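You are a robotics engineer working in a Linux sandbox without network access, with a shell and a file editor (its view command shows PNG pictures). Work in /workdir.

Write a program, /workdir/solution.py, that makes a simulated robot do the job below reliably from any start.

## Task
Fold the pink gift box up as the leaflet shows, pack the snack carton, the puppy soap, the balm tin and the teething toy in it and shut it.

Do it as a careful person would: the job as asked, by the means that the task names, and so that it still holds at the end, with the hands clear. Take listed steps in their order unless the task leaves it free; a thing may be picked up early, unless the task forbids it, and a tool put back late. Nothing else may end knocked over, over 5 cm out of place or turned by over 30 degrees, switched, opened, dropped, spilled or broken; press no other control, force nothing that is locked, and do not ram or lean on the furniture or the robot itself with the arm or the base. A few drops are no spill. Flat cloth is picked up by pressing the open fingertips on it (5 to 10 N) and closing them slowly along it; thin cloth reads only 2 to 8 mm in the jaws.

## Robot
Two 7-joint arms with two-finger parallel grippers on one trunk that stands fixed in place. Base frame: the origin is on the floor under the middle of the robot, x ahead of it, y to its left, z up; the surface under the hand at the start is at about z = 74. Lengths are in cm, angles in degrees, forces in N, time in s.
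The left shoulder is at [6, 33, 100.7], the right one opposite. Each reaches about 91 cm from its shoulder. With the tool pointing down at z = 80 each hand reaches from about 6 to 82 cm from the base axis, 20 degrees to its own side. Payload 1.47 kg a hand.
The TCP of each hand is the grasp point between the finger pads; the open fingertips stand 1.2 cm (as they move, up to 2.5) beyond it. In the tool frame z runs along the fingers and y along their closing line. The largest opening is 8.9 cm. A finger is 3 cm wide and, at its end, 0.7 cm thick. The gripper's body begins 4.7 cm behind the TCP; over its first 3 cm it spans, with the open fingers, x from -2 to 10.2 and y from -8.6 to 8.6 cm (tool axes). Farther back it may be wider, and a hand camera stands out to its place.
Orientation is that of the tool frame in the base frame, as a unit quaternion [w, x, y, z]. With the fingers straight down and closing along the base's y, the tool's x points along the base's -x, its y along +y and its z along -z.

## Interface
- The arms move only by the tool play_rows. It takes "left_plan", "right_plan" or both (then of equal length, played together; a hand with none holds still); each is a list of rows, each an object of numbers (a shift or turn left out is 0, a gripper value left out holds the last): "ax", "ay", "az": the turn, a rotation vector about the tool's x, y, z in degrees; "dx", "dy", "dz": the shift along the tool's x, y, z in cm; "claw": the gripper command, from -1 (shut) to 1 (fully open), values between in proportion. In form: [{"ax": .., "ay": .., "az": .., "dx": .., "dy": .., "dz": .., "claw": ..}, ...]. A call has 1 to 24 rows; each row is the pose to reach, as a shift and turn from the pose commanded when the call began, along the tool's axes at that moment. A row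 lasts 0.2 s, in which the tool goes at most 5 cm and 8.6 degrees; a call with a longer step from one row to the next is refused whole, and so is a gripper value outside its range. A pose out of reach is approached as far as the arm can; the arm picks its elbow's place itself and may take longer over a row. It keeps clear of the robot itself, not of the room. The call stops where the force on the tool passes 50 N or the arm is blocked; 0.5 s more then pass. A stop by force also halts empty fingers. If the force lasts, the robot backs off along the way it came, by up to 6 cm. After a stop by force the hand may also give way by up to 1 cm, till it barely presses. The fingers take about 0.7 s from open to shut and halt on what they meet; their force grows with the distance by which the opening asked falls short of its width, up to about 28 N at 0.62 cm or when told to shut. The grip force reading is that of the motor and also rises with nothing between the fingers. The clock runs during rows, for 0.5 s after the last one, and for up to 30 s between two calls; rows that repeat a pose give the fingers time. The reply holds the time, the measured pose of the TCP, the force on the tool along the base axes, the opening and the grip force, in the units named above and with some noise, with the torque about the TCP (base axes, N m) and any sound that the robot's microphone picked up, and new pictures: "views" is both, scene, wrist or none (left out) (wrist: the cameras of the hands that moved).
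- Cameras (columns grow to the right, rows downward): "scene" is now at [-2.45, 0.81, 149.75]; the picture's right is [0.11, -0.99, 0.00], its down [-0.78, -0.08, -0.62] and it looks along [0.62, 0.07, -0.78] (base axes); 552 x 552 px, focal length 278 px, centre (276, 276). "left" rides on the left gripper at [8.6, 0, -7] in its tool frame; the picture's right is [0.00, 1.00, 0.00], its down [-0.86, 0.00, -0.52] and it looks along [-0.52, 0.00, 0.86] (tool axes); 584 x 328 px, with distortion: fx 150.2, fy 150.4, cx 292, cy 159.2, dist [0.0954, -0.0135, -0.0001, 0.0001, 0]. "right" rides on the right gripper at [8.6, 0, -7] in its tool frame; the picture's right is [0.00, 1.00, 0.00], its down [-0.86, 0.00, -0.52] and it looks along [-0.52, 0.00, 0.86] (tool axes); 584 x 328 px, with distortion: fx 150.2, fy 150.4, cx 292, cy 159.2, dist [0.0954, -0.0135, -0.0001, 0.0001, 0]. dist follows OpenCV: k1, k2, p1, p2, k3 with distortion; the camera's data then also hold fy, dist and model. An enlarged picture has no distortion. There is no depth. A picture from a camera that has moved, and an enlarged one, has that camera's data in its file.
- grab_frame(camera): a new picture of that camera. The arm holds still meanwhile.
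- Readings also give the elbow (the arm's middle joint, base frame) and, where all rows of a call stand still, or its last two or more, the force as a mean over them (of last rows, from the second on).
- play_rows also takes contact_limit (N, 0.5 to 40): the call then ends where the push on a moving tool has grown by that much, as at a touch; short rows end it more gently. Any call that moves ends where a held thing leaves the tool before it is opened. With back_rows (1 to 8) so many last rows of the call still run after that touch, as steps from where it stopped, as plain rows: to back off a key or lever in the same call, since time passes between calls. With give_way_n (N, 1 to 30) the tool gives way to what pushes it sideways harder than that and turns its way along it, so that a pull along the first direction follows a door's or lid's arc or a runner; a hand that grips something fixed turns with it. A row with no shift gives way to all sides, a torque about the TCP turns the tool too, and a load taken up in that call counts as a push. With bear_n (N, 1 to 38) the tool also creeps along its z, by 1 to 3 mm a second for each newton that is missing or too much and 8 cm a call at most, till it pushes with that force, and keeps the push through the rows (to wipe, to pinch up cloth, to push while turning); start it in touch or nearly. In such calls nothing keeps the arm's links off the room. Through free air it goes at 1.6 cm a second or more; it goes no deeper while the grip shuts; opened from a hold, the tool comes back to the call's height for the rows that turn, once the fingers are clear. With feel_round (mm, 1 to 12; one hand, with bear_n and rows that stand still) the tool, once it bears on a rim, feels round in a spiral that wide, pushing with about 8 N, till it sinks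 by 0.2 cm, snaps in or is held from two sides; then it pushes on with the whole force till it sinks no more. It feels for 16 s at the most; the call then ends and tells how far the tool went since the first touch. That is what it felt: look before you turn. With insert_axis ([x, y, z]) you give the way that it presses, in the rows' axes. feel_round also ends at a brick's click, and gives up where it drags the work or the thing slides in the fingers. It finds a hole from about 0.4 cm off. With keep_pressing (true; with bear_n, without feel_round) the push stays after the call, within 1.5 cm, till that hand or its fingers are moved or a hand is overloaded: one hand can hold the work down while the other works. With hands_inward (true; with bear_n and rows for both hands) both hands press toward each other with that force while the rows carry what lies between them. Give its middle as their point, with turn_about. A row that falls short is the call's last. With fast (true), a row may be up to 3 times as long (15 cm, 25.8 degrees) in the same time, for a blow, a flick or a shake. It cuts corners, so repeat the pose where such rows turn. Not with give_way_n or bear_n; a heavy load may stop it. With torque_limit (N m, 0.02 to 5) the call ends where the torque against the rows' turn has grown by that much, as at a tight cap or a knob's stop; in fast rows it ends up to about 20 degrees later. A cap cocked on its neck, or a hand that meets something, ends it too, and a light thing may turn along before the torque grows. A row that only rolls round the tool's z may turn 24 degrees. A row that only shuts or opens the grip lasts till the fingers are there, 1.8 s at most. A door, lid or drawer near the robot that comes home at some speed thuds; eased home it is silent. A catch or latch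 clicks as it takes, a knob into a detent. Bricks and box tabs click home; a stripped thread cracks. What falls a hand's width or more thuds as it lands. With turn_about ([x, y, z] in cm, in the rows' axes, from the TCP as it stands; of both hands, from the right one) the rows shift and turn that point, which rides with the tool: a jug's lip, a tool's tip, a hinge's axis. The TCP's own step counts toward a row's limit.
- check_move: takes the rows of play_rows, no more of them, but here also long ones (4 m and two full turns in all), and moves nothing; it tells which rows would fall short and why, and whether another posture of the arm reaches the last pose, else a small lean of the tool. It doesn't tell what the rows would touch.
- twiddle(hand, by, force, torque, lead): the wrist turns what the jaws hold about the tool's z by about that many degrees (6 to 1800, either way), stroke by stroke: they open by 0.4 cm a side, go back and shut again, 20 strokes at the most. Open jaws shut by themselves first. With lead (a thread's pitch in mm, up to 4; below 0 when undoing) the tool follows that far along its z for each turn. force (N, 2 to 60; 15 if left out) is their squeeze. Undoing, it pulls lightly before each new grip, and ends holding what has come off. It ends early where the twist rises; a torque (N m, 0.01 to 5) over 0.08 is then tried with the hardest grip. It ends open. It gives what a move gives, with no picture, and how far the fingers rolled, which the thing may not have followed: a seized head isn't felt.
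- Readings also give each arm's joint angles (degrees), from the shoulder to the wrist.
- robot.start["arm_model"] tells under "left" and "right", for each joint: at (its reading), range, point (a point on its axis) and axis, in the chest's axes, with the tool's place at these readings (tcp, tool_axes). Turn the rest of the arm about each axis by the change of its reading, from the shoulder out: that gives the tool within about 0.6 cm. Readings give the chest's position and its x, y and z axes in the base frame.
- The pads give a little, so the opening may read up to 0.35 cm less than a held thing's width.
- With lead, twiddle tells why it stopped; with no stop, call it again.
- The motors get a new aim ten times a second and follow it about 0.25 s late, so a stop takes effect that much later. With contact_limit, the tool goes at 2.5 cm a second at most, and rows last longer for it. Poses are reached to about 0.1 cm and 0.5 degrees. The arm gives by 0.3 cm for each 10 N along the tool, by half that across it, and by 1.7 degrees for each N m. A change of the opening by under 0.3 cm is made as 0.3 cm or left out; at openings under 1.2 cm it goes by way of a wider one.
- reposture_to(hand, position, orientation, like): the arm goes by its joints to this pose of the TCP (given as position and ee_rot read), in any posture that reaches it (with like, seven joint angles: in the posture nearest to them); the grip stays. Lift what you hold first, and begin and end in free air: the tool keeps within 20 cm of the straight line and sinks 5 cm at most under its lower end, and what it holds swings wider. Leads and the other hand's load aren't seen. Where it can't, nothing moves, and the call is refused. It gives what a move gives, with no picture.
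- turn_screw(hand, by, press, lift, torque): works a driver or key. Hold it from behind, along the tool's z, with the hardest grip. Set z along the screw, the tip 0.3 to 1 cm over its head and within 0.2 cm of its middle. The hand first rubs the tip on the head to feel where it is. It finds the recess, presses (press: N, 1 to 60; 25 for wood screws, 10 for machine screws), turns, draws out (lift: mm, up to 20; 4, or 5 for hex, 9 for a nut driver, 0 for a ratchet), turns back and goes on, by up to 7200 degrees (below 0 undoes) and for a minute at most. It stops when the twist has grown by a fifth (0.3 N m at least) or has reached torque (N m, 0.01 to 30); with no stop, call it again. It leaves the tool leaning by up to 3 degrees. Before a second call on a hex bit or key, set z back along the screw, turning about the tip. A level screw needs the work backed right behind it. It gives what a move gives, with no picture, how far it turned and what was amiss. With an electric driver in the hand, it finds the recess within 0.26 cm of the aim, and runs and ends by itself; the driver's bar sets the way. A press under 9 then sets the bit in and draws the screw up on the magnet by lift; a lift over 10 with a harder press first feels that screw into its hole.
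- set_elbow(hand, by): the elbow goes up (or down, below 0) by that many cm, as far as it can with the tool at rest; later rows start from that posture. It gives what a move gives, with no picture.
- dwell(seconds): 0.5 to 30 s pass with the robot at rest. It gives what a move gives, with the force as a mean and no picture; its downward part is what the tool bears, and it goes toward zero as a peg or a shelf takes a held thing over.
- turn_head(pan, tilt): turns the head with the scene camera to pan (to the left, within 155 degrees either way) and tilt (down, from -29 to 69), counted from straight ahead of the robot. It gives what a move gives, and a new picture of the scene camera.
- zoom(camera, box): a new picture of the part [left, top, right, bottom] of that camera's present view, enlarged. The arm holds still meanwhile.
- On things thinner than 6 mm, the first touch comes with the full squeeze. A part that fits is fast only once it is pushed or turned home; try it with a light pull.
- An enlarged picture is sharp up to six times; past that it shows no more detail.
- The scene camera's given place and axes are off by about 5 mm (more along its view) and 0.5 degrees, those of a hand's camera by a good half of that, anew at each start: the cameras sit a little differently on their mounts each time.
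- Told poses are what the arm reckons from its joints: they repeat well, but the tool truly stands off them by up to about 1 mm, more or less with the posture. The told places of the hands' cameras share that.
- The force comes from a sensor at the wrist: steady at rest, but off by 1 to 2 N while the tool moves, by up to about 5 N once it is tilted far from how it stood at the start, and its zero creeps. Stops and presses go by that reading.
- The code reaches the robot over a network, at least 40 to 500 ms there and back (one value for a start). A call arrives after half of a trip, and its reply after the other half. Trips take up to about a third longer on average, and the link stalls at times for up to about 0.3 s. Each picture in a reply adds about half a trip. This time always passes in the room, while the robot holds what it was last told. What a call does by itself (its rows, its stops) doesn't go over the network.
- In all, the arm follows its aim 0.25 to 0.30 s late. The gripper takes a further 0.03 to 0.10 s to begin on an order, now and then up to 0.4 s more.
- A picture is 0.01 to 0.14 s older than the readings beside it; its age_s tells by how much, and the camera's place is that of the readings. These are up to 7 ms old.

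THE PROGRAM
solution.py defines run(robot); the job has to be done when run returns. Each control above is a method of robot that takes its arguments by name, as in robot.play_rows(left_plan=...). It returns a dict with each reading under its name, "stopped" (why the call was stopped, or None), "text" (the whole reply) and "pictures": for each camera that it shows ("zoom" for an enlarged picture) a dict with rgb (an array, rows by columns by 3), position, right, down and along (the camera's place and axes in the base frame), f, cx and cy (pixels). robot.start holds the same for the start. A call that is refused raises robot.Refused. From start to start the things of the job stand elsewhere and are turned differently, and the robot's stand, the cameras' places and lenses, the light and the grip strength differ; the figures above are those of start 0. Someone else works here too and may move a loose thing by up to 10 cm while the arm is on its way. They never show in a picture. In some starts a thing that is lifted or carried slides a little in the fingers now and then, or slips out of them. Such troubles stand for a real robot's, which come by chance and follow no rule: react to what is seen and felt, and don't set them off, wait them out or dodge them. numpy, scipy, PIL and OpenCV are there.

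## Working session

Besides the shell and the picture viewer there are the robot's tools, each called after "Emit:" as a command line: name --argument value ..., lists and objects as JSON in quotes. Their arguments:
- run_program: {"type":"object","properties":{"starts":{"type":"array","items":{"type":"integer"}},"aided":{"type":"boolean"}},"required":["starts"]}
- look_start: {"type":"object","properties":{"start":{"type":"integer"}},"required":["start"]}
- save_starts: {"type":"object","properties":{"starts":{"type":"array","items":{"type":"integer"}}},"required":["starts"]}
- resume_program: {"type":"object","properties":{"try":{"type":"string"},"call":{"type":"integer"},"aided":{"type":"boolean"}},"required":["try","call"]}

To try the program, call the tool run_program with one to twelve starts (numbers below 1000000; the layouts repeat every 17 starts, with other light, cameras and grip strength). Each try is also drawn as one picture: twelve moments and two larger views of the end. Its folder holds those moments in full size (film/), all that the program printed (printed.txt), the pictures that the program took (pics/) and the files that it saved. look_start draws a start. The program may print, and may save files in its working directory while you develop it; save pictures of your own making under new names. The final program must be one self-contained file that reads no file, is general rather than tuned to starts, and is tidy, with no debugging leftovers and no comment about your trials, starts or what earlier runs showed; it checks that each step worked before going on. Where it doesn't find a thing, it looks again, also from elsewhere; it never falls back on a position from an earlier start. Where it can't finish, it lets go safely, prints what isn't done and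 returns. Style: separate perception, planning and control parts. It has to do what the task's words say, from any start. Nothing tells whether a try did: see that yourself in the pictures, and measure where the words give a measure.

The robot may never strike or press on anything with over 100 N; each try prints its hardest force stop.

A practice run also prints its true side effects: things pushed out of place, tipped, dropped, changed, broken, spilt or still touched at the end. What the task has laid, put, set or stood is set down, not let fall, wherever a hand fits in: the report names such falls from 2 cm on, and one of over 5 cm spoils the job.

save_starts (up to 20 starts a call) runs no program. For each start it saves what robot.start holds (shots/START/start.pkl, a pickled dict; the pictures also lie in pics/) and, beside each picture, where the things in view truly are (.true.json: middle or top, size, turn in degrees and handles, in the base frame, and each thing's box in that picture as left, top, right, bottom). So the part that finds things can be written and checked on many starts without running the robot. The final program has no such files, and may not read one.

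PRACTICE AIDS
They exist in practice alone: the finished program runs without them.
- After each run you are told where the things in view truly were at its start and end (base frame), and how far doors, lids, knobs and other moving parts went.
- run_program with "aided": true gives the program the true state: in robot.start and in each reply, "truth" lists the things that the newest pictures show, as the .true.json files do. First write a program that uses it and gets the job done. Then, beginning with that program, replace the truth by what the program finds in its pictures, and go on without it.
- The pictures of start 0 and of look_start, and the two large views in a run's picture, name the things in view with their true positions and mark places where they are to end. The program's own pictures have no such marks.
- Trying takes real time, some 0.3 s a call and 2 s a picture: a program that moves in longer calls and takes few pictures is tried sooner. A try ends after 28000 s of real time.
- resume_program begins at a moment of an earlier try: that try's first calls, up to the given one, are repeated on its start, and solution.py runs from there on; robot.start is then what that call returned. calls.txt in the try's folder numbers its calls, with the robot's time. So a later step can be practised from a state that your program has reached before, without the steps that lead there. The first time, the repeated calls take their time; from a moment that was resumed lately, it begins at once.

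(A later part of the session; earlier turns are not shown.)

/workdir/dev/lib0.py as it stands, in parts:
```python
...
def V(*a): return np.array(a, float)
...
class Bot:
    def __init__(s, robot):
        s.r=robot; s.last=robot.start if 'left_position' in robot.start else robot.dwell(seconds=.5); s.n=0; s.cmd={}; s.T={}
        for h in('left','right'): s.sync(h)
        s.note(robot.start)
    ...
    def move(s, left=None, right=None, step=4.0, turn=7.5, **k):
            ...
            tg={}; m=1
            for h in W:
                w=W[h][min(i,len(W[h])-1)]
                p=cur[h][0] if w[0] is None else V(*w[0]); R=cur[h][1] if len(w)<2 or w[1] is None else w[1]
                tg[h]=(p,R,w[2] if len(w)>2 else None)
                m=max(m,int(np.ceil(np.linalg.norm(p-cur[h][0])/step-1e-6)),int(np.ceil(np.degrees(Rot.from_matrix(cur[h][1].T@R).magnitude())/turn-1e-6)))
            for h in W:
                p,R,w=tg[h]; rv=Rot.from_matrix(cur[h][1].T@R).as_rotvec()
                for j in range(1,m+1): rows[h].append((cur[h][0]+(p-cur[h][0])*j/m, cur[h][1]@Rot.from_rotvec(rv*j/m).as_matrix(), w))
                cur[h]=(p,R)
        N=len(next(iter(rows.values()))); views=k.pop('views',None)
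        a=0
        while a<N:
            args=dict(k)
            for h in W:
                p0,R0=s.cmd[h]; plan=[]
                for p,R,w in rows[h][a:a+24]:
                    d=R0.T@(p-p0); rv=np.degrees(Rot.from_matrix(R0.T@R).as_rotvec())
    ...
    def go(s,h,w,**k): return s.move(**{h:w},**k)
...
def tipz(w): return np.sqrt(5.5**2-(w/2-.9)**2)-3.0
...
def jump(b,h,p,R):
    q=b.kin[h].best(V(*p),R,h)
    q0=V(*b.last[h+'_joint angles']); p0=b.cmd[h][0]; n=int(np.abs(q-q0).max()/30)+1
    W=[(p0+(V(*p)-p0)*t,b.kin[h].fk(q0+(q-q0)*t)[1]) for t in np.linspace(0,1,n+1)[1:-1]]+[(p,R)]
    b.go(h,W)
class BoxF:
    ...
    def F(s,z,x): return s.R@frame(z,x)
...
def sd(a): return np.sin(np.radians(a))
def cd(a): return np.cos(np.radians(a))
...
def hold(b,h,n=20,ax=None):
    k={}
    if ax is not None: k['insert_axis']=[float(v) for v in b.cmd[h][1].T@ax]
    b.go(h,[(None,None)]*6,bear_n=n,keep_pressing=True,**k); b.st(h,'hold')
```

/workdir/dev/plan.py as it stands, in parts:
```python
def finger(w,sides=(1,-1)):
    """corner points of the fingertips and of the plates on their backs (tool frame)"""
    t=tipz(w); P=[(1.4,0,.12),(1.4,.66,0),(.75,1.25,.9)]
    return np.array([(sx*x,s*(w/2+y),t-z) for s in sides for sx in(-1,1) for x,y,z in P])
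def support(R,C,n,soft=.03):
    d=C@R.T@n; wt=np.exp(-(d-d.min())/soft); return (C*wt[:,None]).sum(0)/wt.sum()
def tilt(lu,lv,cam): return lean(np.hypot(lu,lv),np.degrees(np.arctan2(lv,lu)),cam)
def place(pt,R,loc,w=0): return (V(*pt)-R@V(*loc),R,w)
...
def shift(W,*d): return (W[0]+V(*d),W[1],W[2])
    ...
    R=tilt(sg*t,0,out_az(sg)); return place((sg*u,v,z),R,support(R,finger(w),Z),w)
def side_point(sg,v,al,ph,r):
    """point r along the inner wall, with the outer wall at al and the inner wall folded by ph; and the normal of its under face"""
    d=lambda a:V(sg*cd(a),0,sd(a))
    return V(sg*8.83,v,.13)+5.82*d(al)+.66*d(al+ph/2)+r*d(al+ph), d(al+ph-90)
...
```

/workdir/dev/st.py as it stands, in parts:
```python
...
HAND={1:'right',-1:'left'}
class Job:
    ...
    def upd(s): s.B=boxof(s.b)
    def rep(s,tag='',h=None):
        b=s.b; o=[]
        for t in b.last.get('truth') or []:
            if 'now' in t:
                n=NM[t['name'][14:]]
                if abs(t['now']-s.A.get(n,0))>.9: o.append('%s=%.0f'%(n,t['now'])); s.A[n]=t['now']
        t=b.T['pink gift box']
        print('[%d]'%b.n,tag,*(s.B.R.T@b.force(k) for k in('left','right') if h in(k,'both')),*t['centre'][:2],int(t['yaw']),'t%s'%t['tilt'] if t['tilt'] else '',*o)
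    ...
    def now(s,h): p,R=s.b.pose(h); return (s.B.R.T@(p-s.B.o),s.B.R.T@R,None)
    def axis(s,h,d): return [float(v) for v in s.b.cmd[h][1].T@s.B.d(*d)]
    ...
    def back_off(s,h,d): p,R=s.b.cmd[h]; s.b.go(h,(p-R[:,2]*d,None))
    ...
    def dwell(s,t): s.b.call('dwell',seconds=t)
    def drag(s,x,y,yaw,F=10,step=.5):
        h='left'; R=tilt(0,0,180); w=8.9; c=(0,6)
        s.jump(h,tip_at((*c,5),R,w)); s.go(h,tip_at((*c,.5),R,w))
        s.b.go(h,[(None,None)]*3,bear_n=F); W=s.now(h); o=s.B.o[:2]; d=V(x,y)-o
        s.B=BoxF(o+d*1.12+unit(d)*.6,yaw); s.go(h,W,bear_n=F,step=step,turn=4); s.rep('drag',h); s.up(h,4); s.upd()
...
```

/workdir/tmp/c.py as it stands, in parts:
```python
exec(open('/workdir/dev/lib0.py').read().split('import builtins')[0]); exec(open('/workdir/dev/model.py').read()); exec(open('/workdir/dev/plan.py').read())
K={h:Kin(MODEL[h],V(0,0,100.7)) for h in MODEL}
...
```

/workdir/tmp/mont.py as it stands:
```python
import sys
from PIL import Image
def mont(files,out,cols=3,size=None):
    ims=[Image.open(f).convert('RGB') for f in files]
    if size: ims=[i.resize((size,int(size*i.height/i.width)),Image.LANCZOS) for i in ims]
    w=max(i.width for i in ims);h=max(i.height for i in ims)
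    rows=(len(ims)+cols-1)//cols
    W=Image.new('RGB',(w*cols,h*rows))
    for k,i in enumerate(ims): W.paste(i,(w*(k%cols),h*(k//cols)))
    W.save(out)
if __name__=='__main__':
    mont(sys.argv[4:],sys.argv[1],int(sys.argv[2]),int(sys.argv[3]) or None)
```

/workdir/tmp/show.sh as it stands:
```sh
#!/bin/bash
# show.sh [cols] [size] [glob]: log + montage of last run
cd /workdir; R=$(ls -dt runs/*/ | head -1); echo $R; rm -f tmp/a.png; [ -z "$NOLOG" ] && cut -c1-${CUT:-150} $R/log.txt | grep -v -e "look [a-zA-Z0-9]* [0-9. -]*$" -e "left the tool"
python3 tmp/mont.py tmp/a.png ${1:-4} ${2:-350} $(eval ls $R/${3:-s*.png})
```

Emit:
resume_program --try "021_start5" --call 140 --aided true

```text
start 5: the program ran to its end; ended at 414 s after 28 calls; force stops 0; side effects: gift box is still touched; gift box right front ear is still touched; picture: runs/022_start5/film.png
truly, at the start (base frame, cm): pink gift box middle [55.5, 22.3, 74.1], turned -88.0 degrees; snack carton middle [59.9, -24.0, 75.8], turned -159.0 degrees; pink gift box inside top [55.9, 22.3, 74.3], turned -88.0 degrees; puppy soap middle [65.9, -29.1, 75.7], turned -152.0 degrees; balm tin middle [60.9, -16.2, 75.7], turned -156.0 degrees; teething toy middle [54.9, -11.8, 75.7], turned -151.0 degrees; pink gift box right front ear middle [47.3, 10.8, 74.1], turned to -0.0 degrees (shut 90.0, open 0.0); pink gift box front wall middle [46.7, 21.9, 74.1], turned to 0.0 degrees (shut 90.0, open 0.0); pink gift box right outer wall middle [56.0, 10.6, 74.1], turned to -0.0 degrees (shut 90.0, open 0.0); pink gift box right wall top middle [56.1, 7.3, 74.1], turned to 0.0 degrees (shut 90.0, open 0.0); pink gift box right inner wall middle [56.3, 4.2, 74.1], turned to 0.0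 degrees (shut 90.0, open 0.0); gift goods board middle [60.1, -20.7, 74.6], turned -156.0 degrees; pink gift box left front ear middle [46.4, 33.0, 74.1], turned to -0.0 degrees (shut 90.0, open 0.0); pink gift box right back ear middle [64.6, 11.6, 74.1], turned to 0.0 degrees (shut 90.0, open 0.0); pink gift box back wall middle [64.3, 22.7, 74.1], turned to -0.0 degrees (shut 90.0, open 0.0); pink gift box left outer wall middle [55.0, 34.0, 74.1], turned to -0.0 degrees (shut 90.0, open 0.0)
truly, at the end (base frame, cm): pink gift box middle [43.7, 20.2, 74.1], turned -91.0 degrees; snack carton middle [59.9, -24.0, 75.8], turned -159.0 degrees; pink gift box inside top [44.1, 20.2, 74.3], turned -91.0 degrees; pink gift box left inner wall middle [43.9, 35.8, 77.1], turned to 77.4 degrees (shut 90.0, open 0.0); pink gift box right front ear middle [39.6, 11.6, 77.4], turned to 88.1 degrees (shut 90.0, open 0.0); pink gift box right back ear middle [47.7, 11.1, 77.5], turned to 77.8 degrees (shut 90.0, open 0.0); pink gift box left wall top middle [43.9, 35.1, 74.2], turned to 6.5 degrees (shut 90.0, open 0.0); pink gift box back wall middle [50.3, 20.1, 77.0], turned to 75.0 degrees (shut 90.0, open 0.0); pink gift box front wall middle [37.2, 20.2, 76.9], turned to 77.0 degrees (shut 90.0, open 0.0); pink gift box right outer wall middle [43.6, 8.4, 74.2], turned to 0.0 degrees (shut 90.0, open 0.0); pink gift box left outer wall middle [43.8, 31.9, 74.2], turned to 0.2 degrees (shut 90.0, open 0.0); pink gift box right wall top middle [43.5, 5.2, 74.2], turned to -0.2 degrees (shut 90.0, open 0.0); pink gift box left back ear middle [47.9, 28.7, 77.5], turned to 88.3 degrees (shut 90.0, open 0.0); pink gift box left front ear middle [39.8, 28.8, 77.4], turned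 to 87.9 degrees (shut 90.0, open 0.0); pink gift box lid middle [52.5, 20.1, 85.3], turned to 0.8 degrees (shut 90.0, open 0.0); pink gift box right lid wing middle [52.4, 10.2, 85.4], turned to 0.0 degrees (shut 90.0, open 0.0)
truly, parts that move: pink gift box right front ear turns from 90 (shut) to 0 (open) degrees: -0 at the start, -0 to 88.7 on the way, 88.1 at the end; pink gift box front wall turns from 90 (shut) to 0 (open) degrees: 0 at the start, 0 to 77.2 on the way, 77 at the end; pink gift box right outer wall turns from 90 (shut) to 0 (open) degrees: -0 at the start, -0 to -0 on the way, 0 at the end; pink gift box right wall top turns from 90 (shut) to 0 (open) degrees: 0 at the start, -0.2 to 0 on the way, -0.2 at the end; pink gift box right inner wall turns from 90 (shut) to 0 (open) degrees: 0 at the start, 0 to 0.2 on the way, 0.2 at the end; pink gift box left front ear turns from 90 (shut) to 0 (open) degrees: -0 at the start, -0 to 87.9 on the way, 87.9 at the end; pink gift box right back ear turns from 90 (shut) to 0 (open) degrees: 0 at the start, 0 to 77.8 on the way, 77.8 at the end; pink gift box back wall turns from 90 (shut) to 0 (open) degrees: -0 at the start, -0 to 75 on the way, 75 at the end
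```

```bash
cd /workdir && tmp/show.sh 4 400
```

```text
runs/022_start5/
[4] mu 0 [-1.18 -1.42  3.5 ] 43.7 20.1 -91  topL=3 innerL=22 fearL=88 fearR=89 bearR=78 back=75 front=77 bearL=88
[5] mu 0 [-0.47 -1.61  3.3 ] 43.7 20.1 -91 
[6] free [-0.1 -0.1  0.2] 43.7 20.1 -91 
[9] mu 25 [-0.36 -2.11  3.7 ] 43.7 20.1 -91 
[10] mu 25 [ 0.14 -2.3   4.  ] 43.7 20.1 -91 
[11] free [0.1 0.  0.2] 43.7 20.1 -91 
[13] in [-3.2  -0.26  5.6 ] 43.7 20.1 -91 
[14] r 3 30 [-0.6   0.09  0.4 ] 43.7 20.1 -91  innerL=26 topL=6 outerL=4
[15] r 5 45 [-0.3   0.09  0.  ] 43.7 20.1 -91  innerL=33 topL=9 outerL=8
[18] r 6 60 [-1.19 -0.62  0.2 ] 43.7 20.1 -91  innerL=41 topL=12 outerL=11
[19] r 6 80 [-1.8  -0.23  0.6 ] 43.7 20.1 -91  innerL=57 topL=18 outerL=13
[20] r 6 100 [-2.6  -0.15  1.1 ] 43.7 20.1 -91  innerL=76
[22] r 6 120 [-2.3  -0.04  0.8 ] 43.7 20.1 -91  innerL=102
[23] r 6 135 [-1.51  0.27  1.  ] 43.7 20.1 -91  innerL=118 topL=16 outerL=6
[24] r 6 148 [-1.6  -0.03  1.1 ] 43.7 20.1 -91  innerL=130 outerL=3
[27] rel [0.2 0.  0.4] 43.7 20.2 -91  innerL=77 topL=6 outerL=0
```

View /workdir/tmp/a.png

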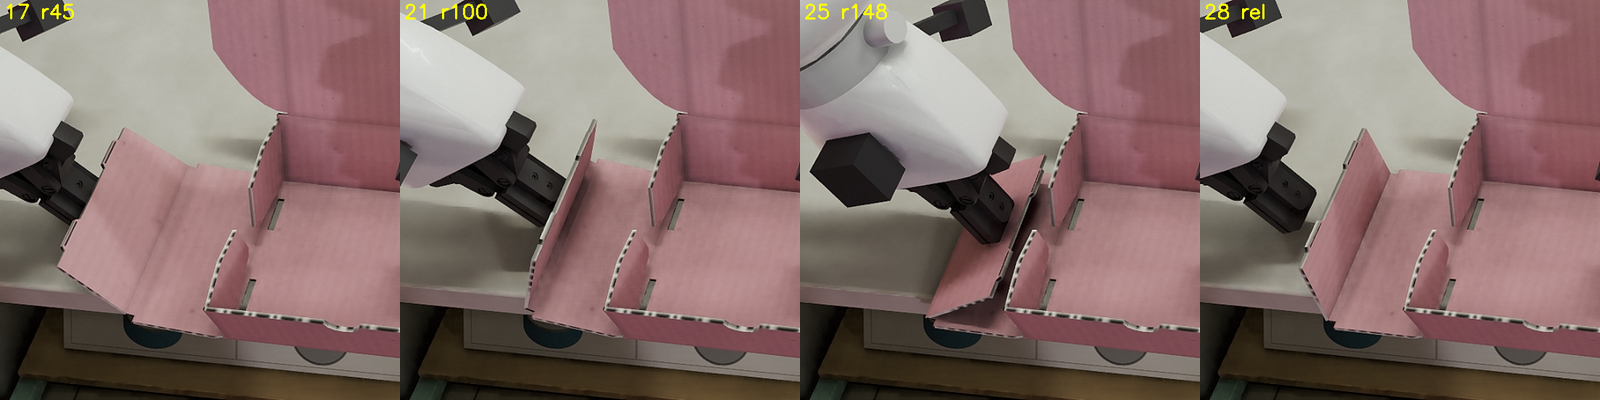

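```bash
cd /workdir
cat >> dev/plan.py <<'E'
def side_chain(sg,v,al,ph):
    d=lambda a:V(sg*cd(a),0,sd(a)); tp=np.interp(ph,[0,30,115,180],[0,16,100,90])
    T=V(sg*8.83,v,.13)+5.82*d(al)
    return T,T+.66*d(al+tp),d(al+ph),d(al+ph-90)
def side_pose(sg,v,al,ph,t,r=None,f=0,w=5,e=2.2):
    R=tilt(sg*t,-f,90); k=-sg*np.sign(R[0,1]); T,I,d,n=side_chain(sg,v,al,ph)
    if r is None:
        if al+ph+t<90: r,loc=5.57,V(0,k*1.25,-e)
        else: r,loc=5.57-e+.9,V(0,k*1.25,-.9)
    else: loc=support(R,finger(0,[k])-V(0,0,tipz(0)),n,.05)
    tip=I+r*d+.13*n-R@loc; tip[1]=v
    if w is None: w=max((T-tip)@(-k*R[:,1])+.13,.5)
    return place(tip,R,(0,k*w/2,tipz(w)),w)
E
cat > dev/e05.py <<'E'
def side(j,sg,pics=True):
    h=HAND[sg]; v=-5; b=j.b
    look=lambda t: pics and j.look(t,(sg*10,0,5),11)
    P=lambda *a,**k: side_pose(sg,*a,**k)
    W=P(v,0,0,12); j.jump(h,shift(W,sg*1.2,0,9)); j.go(h,shift(W,sg*1.2,0,4.2)); j.go(h,shift(W,sg*1.2,0,0),contact_limit=4,step=.5)
    j.go(h,shift(W,-sg*.8,0,0),contact_limit=1.5,step=.1); off=j.now(h)[0][0]-W[0][0]; j.rep('edge %.2f'%off,h)
    j.B.o=j.B(off,0,0)
    for a in((3,3,12),(7,9,12),(10,17,10),(11,27,3),(12,40,0),(13,55,0),(14,68,3),(15,78,20),(15,85,32)):
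        j.go(h,P(v,*a),step=.4,turn=4); j.rep('b %d %d'%a[:2],h)
    look('85')
    v=-2.5
    j.go(h,P(v,15,85,33,4.4,15),step=.4,turn=4); j.rep('shift',h)
    for a in((30,88,33,4.4),(45,88,30,4.4),(60,88,27,4.3),(75,90,24,3.8)):
        j.go(h,P(v,*a,15),step=.4,turn=4); j.rep('r %d %d'%a[:2],h)
    look('75')
    for a in((86,100,20,3.7),(88,120,15,3.8),(89,140,10,3.9),(90,160,5,4),(90,174,1,4)):
        j.go(h,P(v,*a,15,None),step=.3,turn=3); j.rep('v %d %d w%s g%s'%(*a[:2],b.last[h+'_width'],b.last[h+'_gripper_force']),h)
        if a[1]==140: look('140')
    W=P(v,90,180,0,4,15,None); j.go(h,[(W[0],W[1],.3)]*3); j.rep('sq w%s g%s'%(b.last[h+'_width'],b.last[h+'_gripper_force']),h); look('sq')
    j.go(h,[(W[0],W[1],4)]*2); j.rep('open',h); look('open')
def nudge(j,h,dx,dy=0):
    p=j.b.cmd[h][0]; j.b.go(h,(p+V(dx,dy,0),None),step=.3,bear_n=10,insert_axis=j.axis(h,(0,0,-1)))
    j.b.go(h,[(None,None)]*4,bear_n=30,insert_axis=j.axis(h,(0,0,-1)),keep_pressing=True,give_way_n=1); j.rep('nudge',h); j.upd()
E
cat > dev/e06.py <<'E'
def run(robot):
    j=Job(robot); h='left'; j.go(h,shift(j.now(h),-8,0,2)); nudge(j,'right',-2.7); side(j,-1)
E
./m e06
```

```text
(no output)
```

Emit:
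resume_program --try "017_start5" --call 114 --aided true

```text
start 5: the program ran to its end; ended at 376 s after 35 calls; force stops 0; side effects: gift box is still touched; gift box right front ear is still touched; gift box left inner is still touched; picture: runs/023_start5/film.png
truly, at the start (base frame, cm): pink gift box middle [55.5, 22.3, 74.1], turned -88.0 degrees; snack carton middle [59.9, -24.0, 75.8], turned -159.0 degrees; pink gift box inside top [55.9, 22.3, 74.3], turned -88.0 degrees; puppy soap middle [65.9, -29.1, 75.7], turned -152.0 degrees; balm tin middle [60.9, -16.2, 75.7], turned -156.0 degrees; teething toy middle [54.9, -11.8, 75.7], turned -151.0 degrees; pink gift box right front ear middle [47.3, 10.8, 74.1], turned to -0.0 degrees (shut 90.0, open 0.0); pink gift box front wall middle [46.7, 21.9, 74.1], turned to 0.0 degrees (shut 90.0, open 0.0); pink gift box right outer wall middle [56.0, 10.6, 74.1], turned to -0.0 degrees (shut 90.0, open 0.0); pink gift box right wall top middle [56.1, 7.3, 74.1], turned to 0.0 degrees (shut 90.0, open 0.0); pink gift box right inner wall middle [56.3, 4.2, 74.1], turned to 0.0 degrees (shut 90.0, open 0.0); gift goods board middle [60.1, -20.7, 74.6], turned -156.0 degrees; pink gift box left front ear middle [46.4, 33.0, 74.1], turned to -0.0 degrees (shut 90.0, open 0.0); pink gift box right back ear middle [64.6, 11.6, 74.1], turned to 0.0 degrees (shut 90.0, open 0.0); pink gift box back wall middle [64.3, 22.7, 74.1], turned to -0.0 degrees (shut 90.0, open 0.0); pink gift box left outer wall middle [55.0, 34.0, 74.1], turned to -0.0 degrees (shut 90.0, open 0.0)
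truly, at the end (base frame, cm): pink gift box middle [41.5, 19.8, 74.1], turned -92.0 degrees; pink gift box inside top [41.9, 19.8, 74.3], turned -92.0 degrees; pink gift box left front ear middle [37.8, 28.4, 77.4], turned to 90.7 degrees (shut 90.0, open 0.0); pink gift box left inner wall middle [41.9, 31.4, 75.7], turned to 41.6 degrees (shut 90.0, open 0.0); pink gift box right front ear middle [37.3, 11.4, 77.4], turned to 87.8 degrees (shut 90.0, open 0.0); pink gift box left outer wall middle [41.9, 31.6, 74.2], turned to 1.2 degrees (shut 90.0, open 0.0); pink gift box right back ear middle [45.5, 10.7, 77.5], turned to 77.8 degrees (shut 90.0, open 0.0); pink gift box left back ear middle [46.0, 28.2, 77.6], turned to 90.7 degrees (shut 90.0, open 0.0); pink gift box front wall middle [35.0, 20.1, 76.9], turned to 77.0 degrees (shut 90.0, open 0.0); pink gift box left wall top middle [42.0, 34.3, 74.6], turned to 119.8 degrees (shut 90.0, open 0.0); pink gift box back wall middle [48.3, 19.6, 76.9], turned to 73.1 degrees (shut 90.0, open 0.0); pink gift box right outer wall middle [41.2, 8.1, 74.2], turned to 0.2 degrees (shut 90.0, open 0.0); pink gift box right wall top middle [41.1, 4.9, 74.2], turned to -0.2 degrees (shut 90.0, open 0.0); pink gift box lid middle [50.8, 19.5, 85.2], turned to 0.3 degrees (shut 90.0, open 0.0); pink gift box right lid wing middle [50.5, 9.7, 85.3], turned to 0.0 degrees (shut 90.0, open 0.0); pink gift box left lid wing middle [51.1, 29.4, 85.3], turned to 0.0 degrees (shut 90.0, open 0.0)
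truly, parts that move: pink gift box right front ear turns from 90 (shut) to 0 (open) degrees: -0 at the start, -0 to 88.7 on the way, 87.8 at the end; pink gift box front wall turns from 90 (shut) to 0 (open) degrees: 0 at the start, 0 to 77.5 on the way, 77 at the end; pink gift box right outer wall turns from 90 (shut) to 0 (open) degrees: -0 at the start, -0 to 0.2 on the way, 0.2 at the end; pink gift box right wall top turns from 90 (shut) to 0 (open) degrees: 0 at the start, -0.2 to 0 on the way, -0.2 at the end; pink gift box right inner wall turns from 90 (shut) to 0 (open) degrees: 0 at the start, 0 to 0.2 on the way, 0.2 at the end; pink gift box left front ear turns from 90 (shut) to 0 (open) degrees: -0 at the start, -0 to 101.4 on the way, 90.7 at the end; pink gift box right back ear turns from 90 (shut) to 0 (open) degrees: 0 at the start, 0 to 77.8 on the way, 77.8 at the end; pink gift box back wall turns from 90 (shut) to 0 (open) degrees: -0 at the start, -0 to 75 on the way, 73.1 at the end
```

```bash
cd /workdir && tmp/show.sh 5 380
```

```text
runs/023_start5/
[3] nudge [ 1.11 -0.38 28.1 ] 41.5 19.8 -92  fearR=88 bearR=78 front=77 back=73 fearL=88 bearL=88
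  [8] stopped in row 10 (left hand): TOUCH
[8] edge -0.36 [-0.33 -1.91  0.3 ] 41.5 19.8 -92 
[9] b 3 3 [-0.44 -1.82  0.  ] 41.5 19.8 -92  outerL=3
[10] b 7 9 [-1.87 -0.87  0.1 ] 41.5 19.8 -92  innerL=3 topL=3 outerL=7
[11] b 10 17 [-2.75 -1.6   0.2 ] 41.5 19.8 -92  innerL=5 topL=6 outerL=10
[12] b 11 27 [-3.88 -0.74  1.1 ] 41.5 19.8 -92  innerL=10 topL=11
[13] b 12 40 [-4.25 -1.65  1.5 ] 41.5 19.8 -92  innerL=14 topL=14 outerL=14
[14] b 13 55 [-2.96 -1.1   1.6 ] 41.5 19.8 -92  topL=35 outerL=12
[15] b 14 68 [-1.89 -0.27  1.1 ] 41.5 19.8 -92  topL=60 outerL=8
[16] b 15 78 [-1.57 -0.86  0.7 ] 41.5 19.8 -92  innerL=12 topL=70 outerL=10
[17] b 15 85 [-1.11  0.26  0.4 ] 41.5 19.8 -92  innerL=10 topL=77
[20] shift [-1.08 -0.64  0.4 ] 41.5 19.8 -92  innerL=8 topL=75 outerL=12
[21] r 30 88 [-1.31  0.15  0.4 ] 41.5 19.8 -92  topL=83 outerL=22
[22] r 45 88 [-0.9   0.07  0.7 ] 41.5 19.8 -92  innerL=4 topL=71 outerL=10
[23] r 60 88 [-1.21  0.26  0.7 ] 41.5 19.8 -92  innerL=7 topL=90 outerL=14
[24] r 75 90 [-1.31  0.35  1.  ] 41.5 19.8 -92  innerL=8 topL=112 outerL=17
[26] v 86 100 w4.23 g0.2 [-1.   -0.13  1.5 ] 41.5 19.8 -92  fearL=93 outerL=13 bearL=93 topL=134
[27] v 88 120 w3.67 g0.1 [-0.81  0.37  1.8 ] 41.5 19.8 -92  fearL=96 outerL=6 bearL=96 topL=146
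[28] v 89 140 w2.96 g0.0 [ 0.2  -0.09  1.5 ] 41.5 19.8 -92  fearL=98 outerL=3 bearL=98 topL=153
[30] v 90 160 w1.96 g0.2 [0.6  0.02 1.9 ] 41.5 19.8 -92  fearL=101 bearL=101 topL=158
[31] v 90 174 w1.39 g3.7 [8.19 0.39 6.5 ] 41.5 19.8 -92  fearL=99 innerL=11 outerL=-0 bearL=99 topL=154
[32] sq w0.59 g11.8 [ 3.2  -2.89 14.5 ] 41.5 19.8 -92  fearL=90 innerL=61 bearL=91 topL=108
[34] open [-0.19 -0.41  1.  ] 41.5 19.8 -92  innerL=42 outerL=1 topL=120
```

View /workdir/tmp/a.png

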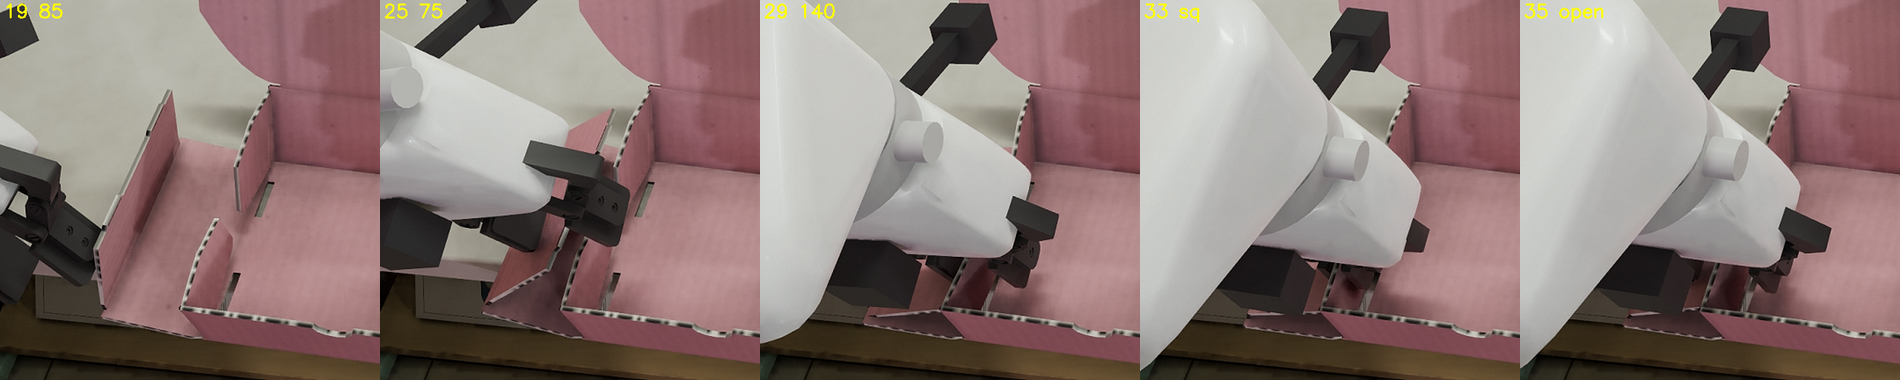

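```bash
cd /workdir && python3 - <<'E'
s=open('dev/plan.py').read()
s=s[:s.index('def side_point')]+s[s.index('def side_chain'):]+'''
def raise_pose(sg,v,al,t,e,w=4.5,f=0):
    """open hand whose outer pad touches the top of the outer wall e above its tip"""
    R=tilt(sg*t,-f,90); k=sg*np.sign(R[0,1]); T=side_chain(sg,v,al,0)[0]
    return place(T,R,(0,k*(w/2-.15),tipz(w)-e),w)
'''
s=s.replace("f=0,w=5,e=2.2","f=0,w=4.5,e=2.2").replace("[0,30,115,180],[0,16,100,90])","[0,30,115,180],[0,16,105,90]) if al>45 else np.interp(ph,[0,30,180],[0,16,170])")
open('dev/plan.py','w').write(s)
s=open('dev/e05.py').read()
a=s.index("    for a in((3,3,12)"); b=s.index("    W=P(v,90,180")
s=s[:a]+'''    j.go(h,[P(v,*a) for a in((3,3,12),(7,9,12),(10,17,10),(12,27,3),(13,40,0),(13,55,0))],step=.4,turn=4); j.rep('buckled',h)
    j.go(h,[P(v,*a) for a in((13,68,3),(13,78,18),(13,90,22,3.2),(12,110,30,3.2),(10,130,30,3.2),(8,140,30,3.2))],step=.5,turn=4); j.rep('over',h); j.dwell(3)
    j.go(h,P(v,10,128,55,2.6),step=.5,turn=4); j.rep('turned',h); look('turned')
    for a in((v,22,55,1.2),(-3.5,40,55,1.2),(-2.5,55,48,1.2,4.5,5),(-2.5,72,33,1.2,4.5,10),(-2.5,87,18,1.2,4.5,15)):
        j.go(h,raise_pose(sg,*a),step=.4,turn=4); j.rep('r %d'%a[1],h)
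        if a[1]==55: look('55')
    v=-2.5
    for a in((88,120,15,3.8),(89,140,10,3.9),(90,160,5,4),(90,174,1,4)):
        j.go(h,P(v,*a,15,None),step=.3,turn=3); j.rep('v %d %d w%s g%s'%(*a[:2],b.last[h+'_width'],b.last[h+'_gripper_force']),h)
        if a[1]==140: look('140')
'''+s[b:]
s=s.replace("j.B.o=j.B(off,0,0)","j.B.o=j.B(off*.5,0,0)").replace("j.rep('open',h); look('open')","j.rep('open',h); j.back_off(h,9); j.go(h,shift(j.now(h),sg*12,0,0)); look('open')")
open('dev/e05.py','w').write(s)
s=open('dev/lib0.py').read()
s=s.replace("rows[h].append((cur[h][0]+(p-cur[h][0])*j/m, cur[h][1]@Rot.from_rotvec(rv*j/m).as_matrix(), w))\n","rows[h].append((cur[h][0]+(p-cur[h][0])*j/m, cur[h][1]@Rot.from_rotvec(rv*j/m).as_matrix(), None if w is None else s.w.get(h,w)+(w-s.w.get(h,w))*j/m))\n                if w is not None: s.w[h]=w\n").replace("s.cmd={}; s.T={}","s.cmd={}; s.T={}; s.w={}")
open('dev/lib0.py','w').write(s)
E
./m e06
```

```text
(no output)
```

Emit:
resume_program --try "017_start5" --call 114 --aided true

```text
start 5: the program ran to its end; ended at 381 s after 32 calls; force stops 4, the hardest at 59 N; side effects: gift box is still touched; picture: runs/024_start5/film.png
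truly, at the start (base frame, cm): pink gift box middle [55.5, 22.3, 74.1], turned -88.0 degrees; snack carton middle [59.9, -24.0, 75.8], turned -159.0 degrees; pink gift box inside top [55.9, 22.3, 74.3], turned -88.0 degrees; puppy soap middle [65.9, -29.1, 75.7], turned -152.0 degrees; balm tin middle [60.9, -16.2, 75.7], turned -156.0 degrees; teething toy middle [54.9, -11.8, 75.7], turned -151.0 degrees; pink gift box right front ear middle [47.3, 10.8, 74.1], turned to -0.0 degrees (shut 90.0, open 0.0); pink gift box front wall middle [46.7, 21.9, 74.1], turned to 0.0 degrees (shut 90.0, open 0.0); pink gift box right outer wall middle [56.0, 10.6, 74.1], turned to -0.0 degrees (shut 90.0, open 0.0); pink gift box right wall top middle [56.1, 7.3, 74.1], turned to 0.0 degrees (shut 90.0, open 0.0); pink gift box right inner wall middle [56.3, 4.2, 74.1], turned to 0.0 degrees (shut 90.0, open 0.0); gift goods board middle [60.1, -20.7, 74.6], turned -156.0 degrees; pink gift box left front ear middle [46.4, 33.0, 74.1], turned to -0.0 degrees (shut 90.0, open 0.0); pink gift box right back ear middle [64.6, 11.6, 74.1], turned to 0.0 degrees (shut 90.0, open 0.0); pink gift box back wall middle [64.3, 22.7, 74.1], turned to -0.0 degrees (shut 90.0, open 0.0); pink gift box left outer wall middle [55.0, 34.0, 74.1], turned to -0.0 degrees (shut 90.0, open 0.0)
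truly, at the end (base frame, cm): pink gift box middle [42.6, 18.2, 74.1], turned -89.0 degrees; pink gift box inside top [43.0, 18.3, 74.3], turned -89.0 degrees; pink gift box front wall middle [36.2, 18.1, 77.0], turned to 80.4 degrees (shut 90.0, open 0.0); pink gift box right front ear middle [39.0, 9.6, 77.3], turned to 87.5 degrees (shut 90.0, open 0.0); pink gift box back wall middle [49.2, 18.4, 77.0], turned to 75.8 degrees (shut 90.0, open 0.0); pink gift box right back ear middle [46.9, 9.3, 77.5], turned to 77.8 degrees (shut 90.0, open 0.0); pink gift box right outer wall middle [42.8, 6.5, 74.2], turned to 0.0 degrees (shut 90.0, open 0.0); pink gift box left front ear middle [38.7, 26.9, 77.3], turned to 84.4 degrees (shut 90.0, open 0.0); pink gift box left back ear middle [46.5, 27.0, 77.5], turned to 84.8 degrees (shut 90.0, open 0.0); pink gift box left inner wall middle [42.4, 27.9, 80.9], turned to 18.9 degrees (shut 90.0, open 0.0); pink gift box right wall top middle [42.9, 3.3, 74.2], turned to -0.2 degrees (shut 90.0, open 0.0); pink gift box lid middle [51.4, 18.4, 85.3], turned to -0.1 degrees (shut 90.0, open 0.0); pink gift box left outer wall middle [42.4, 28.9, 76.4], turned to 51.7 degrees (shut 90.0, open 0.0); pink gift box left wall top middle [42.4, 30.5, 79.0], turned to 74.1 degrees (shut 90.0, open 0.0); pink gift box right lid wing middle [51.6, 8.6, 85.5], turned to 0.0 degrees (shut 90.0, open 0.0); pink gift box right inner wall middle [43.0, 0.1, 74.2], turned to 0.2 degrees (shut 90.0, open 0.0)
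truly, parts that move: pink gift box right front ear turns from 90 (shut) to 0 (open) degrees: -0 at the start, -0 to 88.7 on the way, 87.5 at the end; pink gift box front wall turns from 90 (shut) to 0 (open) degrees: 0 at the start, 0 to 85.6 on the way, 80.4 at the end; pink gift box right outer wall turns from 90 (shut) to 0 (open) degrees: -0 at the start, -0 to 0.1 on the way, 0 at the end; pink gift box right wall top turns from 90 (shut) to 0 (open) degrees: 0 at the start, -0.2 to 0 on the way, -0.2 at the end; pink gift box right inner wall turns from 90 (shut) to 0 (open) degrees: 0 at the start, 0 to 0.2 on the way, 0.2 at the end; pink gift box left front ear turns from 90 (shut) to 0 (open) degrees: -0 at the start, -0 to 138.5 on the way, 84.4 at the end; pink gift box right back ear turns from 90 (shut) to 0 (open) degrees: 0 at the start, 0 to 77.8 on the way, 77.8 at the end; pink gift box back wall turns from 90 (shut) to 0 (open) degrees: -0 at the start, -0 to 86.6 on the way, 75.8 at the end
```

```bash
cd /workdir && tmp/show.sh 5 380
```

```text
runs/024_start5/
[3] nudge [ 1.11 -0.38 28.1 ] 41.5 19.8 -92  fearR=88 bearR=78 front=77 back=73 fearL=88 bearL=88
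  [8] stopped in row 9 (left hand): TOUCH
[8] edge -0.39 [-0.4  -0.11  0.4 ] 41.5 19.8 -92 
[10] buckled [-2.75 -1.5   1.6 ] 41.5 19.8 -92  innerL=14 topL=40 outerL=11
[11] over [-1.31  0.15  1.4 ] 41.5 19.8 -92  topL=128 innerL=10 outerL=3
[13] turned [-0.68 -0.52  1.1 ] 41.5 19.8 -92  topL=120 innerL=6 outerL=2
[16] r 22 [-2.6   0.01  0.3 ] 41.5 19.8 -92  topL=114 innerL=5 outerL=19
[17] r 40 [-1.04 -1.64 -0.7 ] 41.5 19.8 -92  topL=98 innerL=3 outerL=39
[18] r 55 [-1.24 -1.74 -0.2 ] 41.6 19.8 -92  topL=92 outerL=55
[20] r 72 [-0.39 -0.21  3.1 ] 41.6 19.8 -92  topL=91 fearL=93 outerL=73 bearL=101
[21] r 87 [-0.21 -2.71  6.3 ] 41.6 19.8 -92  topL=87 innerL=6 fearL=126 outerL=89 fearR=88 front=82 back=81 bearL=136
  [22] left short by 1.4
[22] v 88 120 w4.28 g25.0 [  5.54 -15.52  42.6 ] 41.6 19.8 -92  topL=70 innerL=29 fearL=138 outerL=93 front=86 back=86 bearL=146
  [23] stopped in row 3 (left hand): the force on the tool passed its limit at 59 N (the readings are from after the stop); the commanded pose is now 
[23] v 89 140 w3.55 g6.7 [-2.2  -2.88 12.4 ] 41.9 19.5 -92 t1 topL=76 innerL=20 fearL=121 front=84 back=87
[24] look 140 41.9 19.5 -92 t1
  [25] stopped in row 7 (left hand): the force on the tool passed its limit at 52 N (the readings are from after the stop); the commanded pose is now 
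[25] v 90 160 w2.64 g11.3 [-0.89 -3.23 12.4 ] 42.0 19.2 -92 t2 topL=78 innerL=18 fearL=115 bearL=143
  [26] stopped in row 8 (left hand): the force on the tool passed its limit at 55 N (the readings are from after the stop); the commanded pose is now 
[26] v 90 174 w1.56 g4.9 [ 1.17 -1.86  9.5 ] 42.2 18.7 -91  topL=81 innerL=15 fearL=113 back=85 bearL=120
  [27] stopped in row 2 (left hand): the force on the tool passed its limit at 50 N (the readings are from after the stop); the commanded pose is now 
[27] sq w0.59 g5.5 [-0.87 -0.83  5.4 ] 42.4 18.7 -91  topL=84 innerL=8 fearL=109 outerL=92 back=84 bearL=105
[29] open [ 6.39  0.32 19.4 ] 42.5 18.2 -90 t15 fearL=85 topL=67 outerL=68 innerL=44 bearL=85 front=83 back=83 lid=-6 wingL=-3
[32] look open 42.6 18.2 -89  front=80 back=76 innerL=19 lid=-0 outerL=52 topL=74
```

View /workdir/tmp/a.png

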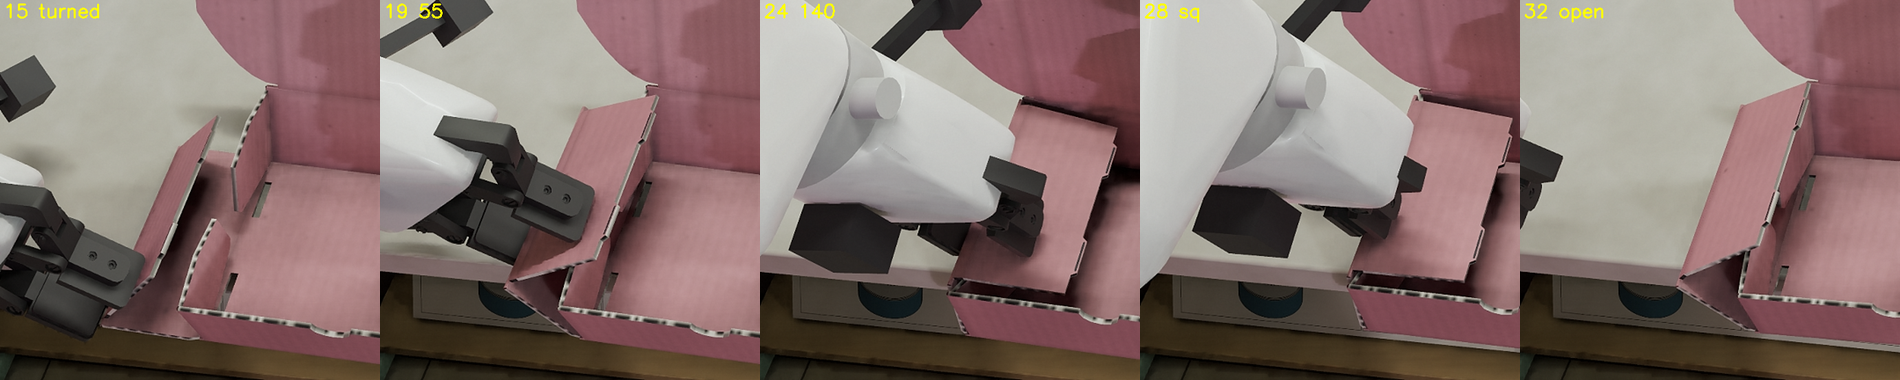

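```bash
cd /workdir
grep -l "fw=16[0-9]" runs/*/log.txt; grep -h -B1 "fw=1[4-6][0-9]\|fw=9[0-9]" runs/013_start5/log.txt | cut -c1-170 | tail -22
```

```text
runs/013_start5/log.txt
168 [-9.9 -0.1 12.3] 159.9 -74.0 0
[16] 168 box [56.2, 22.7, 74.1] y-90 t0 row=0 fw=160 bw=0 rfe=-74 rbe=0 lfe=-74 low=0 rwt=-0 lbe=0 lwt=-0
--
178 [-14.9   1.3  23.2] 161.5 -78.9 0
[22] 178 box [56.2, 22.7, 74.1] y-90 t0 row=0 fw=162 bw=0 rfe=-79 rbe=0 lfe=-79 low=0 rwt=-0 lbe=0 lwt=-0
--
dwell 30 [-0.6  0.2  0.5] 96.8 -45.3 0
[37] end box [56.3, 22.7, 74.1] y-90 t0 fw=97 row=0 lfe=-45 rbe=0 bw=0 rwt=-0 rfe=-45 low=0 riw=-0 lwt=-0
```

```bash
cd /workdir && cat > dev/e07.py <<'E'
def run(robot):
    s=j=Job(robot); h='right'; F=front_pose
    j.drag(45,20,-90); j.hold(-1,4,2.5)
    W=F(-12); s.jump(h,shift(W,0,-2,10)); s.go(h,shift(W,0,-2,4)); s.go(h,[shift(W,0,-2,0),W],step=.5,contact_limit=8)
    s.go(h,[F(a) for a in np.arange(-8,31,4)]); s.rep('30',h); a0=35
    for top,t in((138,1),(138,1),(138,30),(156,1),(156,20)):
        s.go(h,[F(a) for a in np.linspace(a0,top,16)]); s.rep('top',h); s.dwell(t); a0=60
        s.go(h,[F(a) for a in np.linspace(top,55,14)]); s.rep('rel %d'%t,h)
    s.go(h,[shift(F(55),0,0,5),shift(F(110),0,3,3),shift(F(110),0,3,0),shift(F(72),0,3.4,0)],step=1); s.rep('out',h); s.go(h,shift(F(110),0,3,0),step=.4); s.rep('low rest',h)
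E
./m e07
```

```text
(no output)
```

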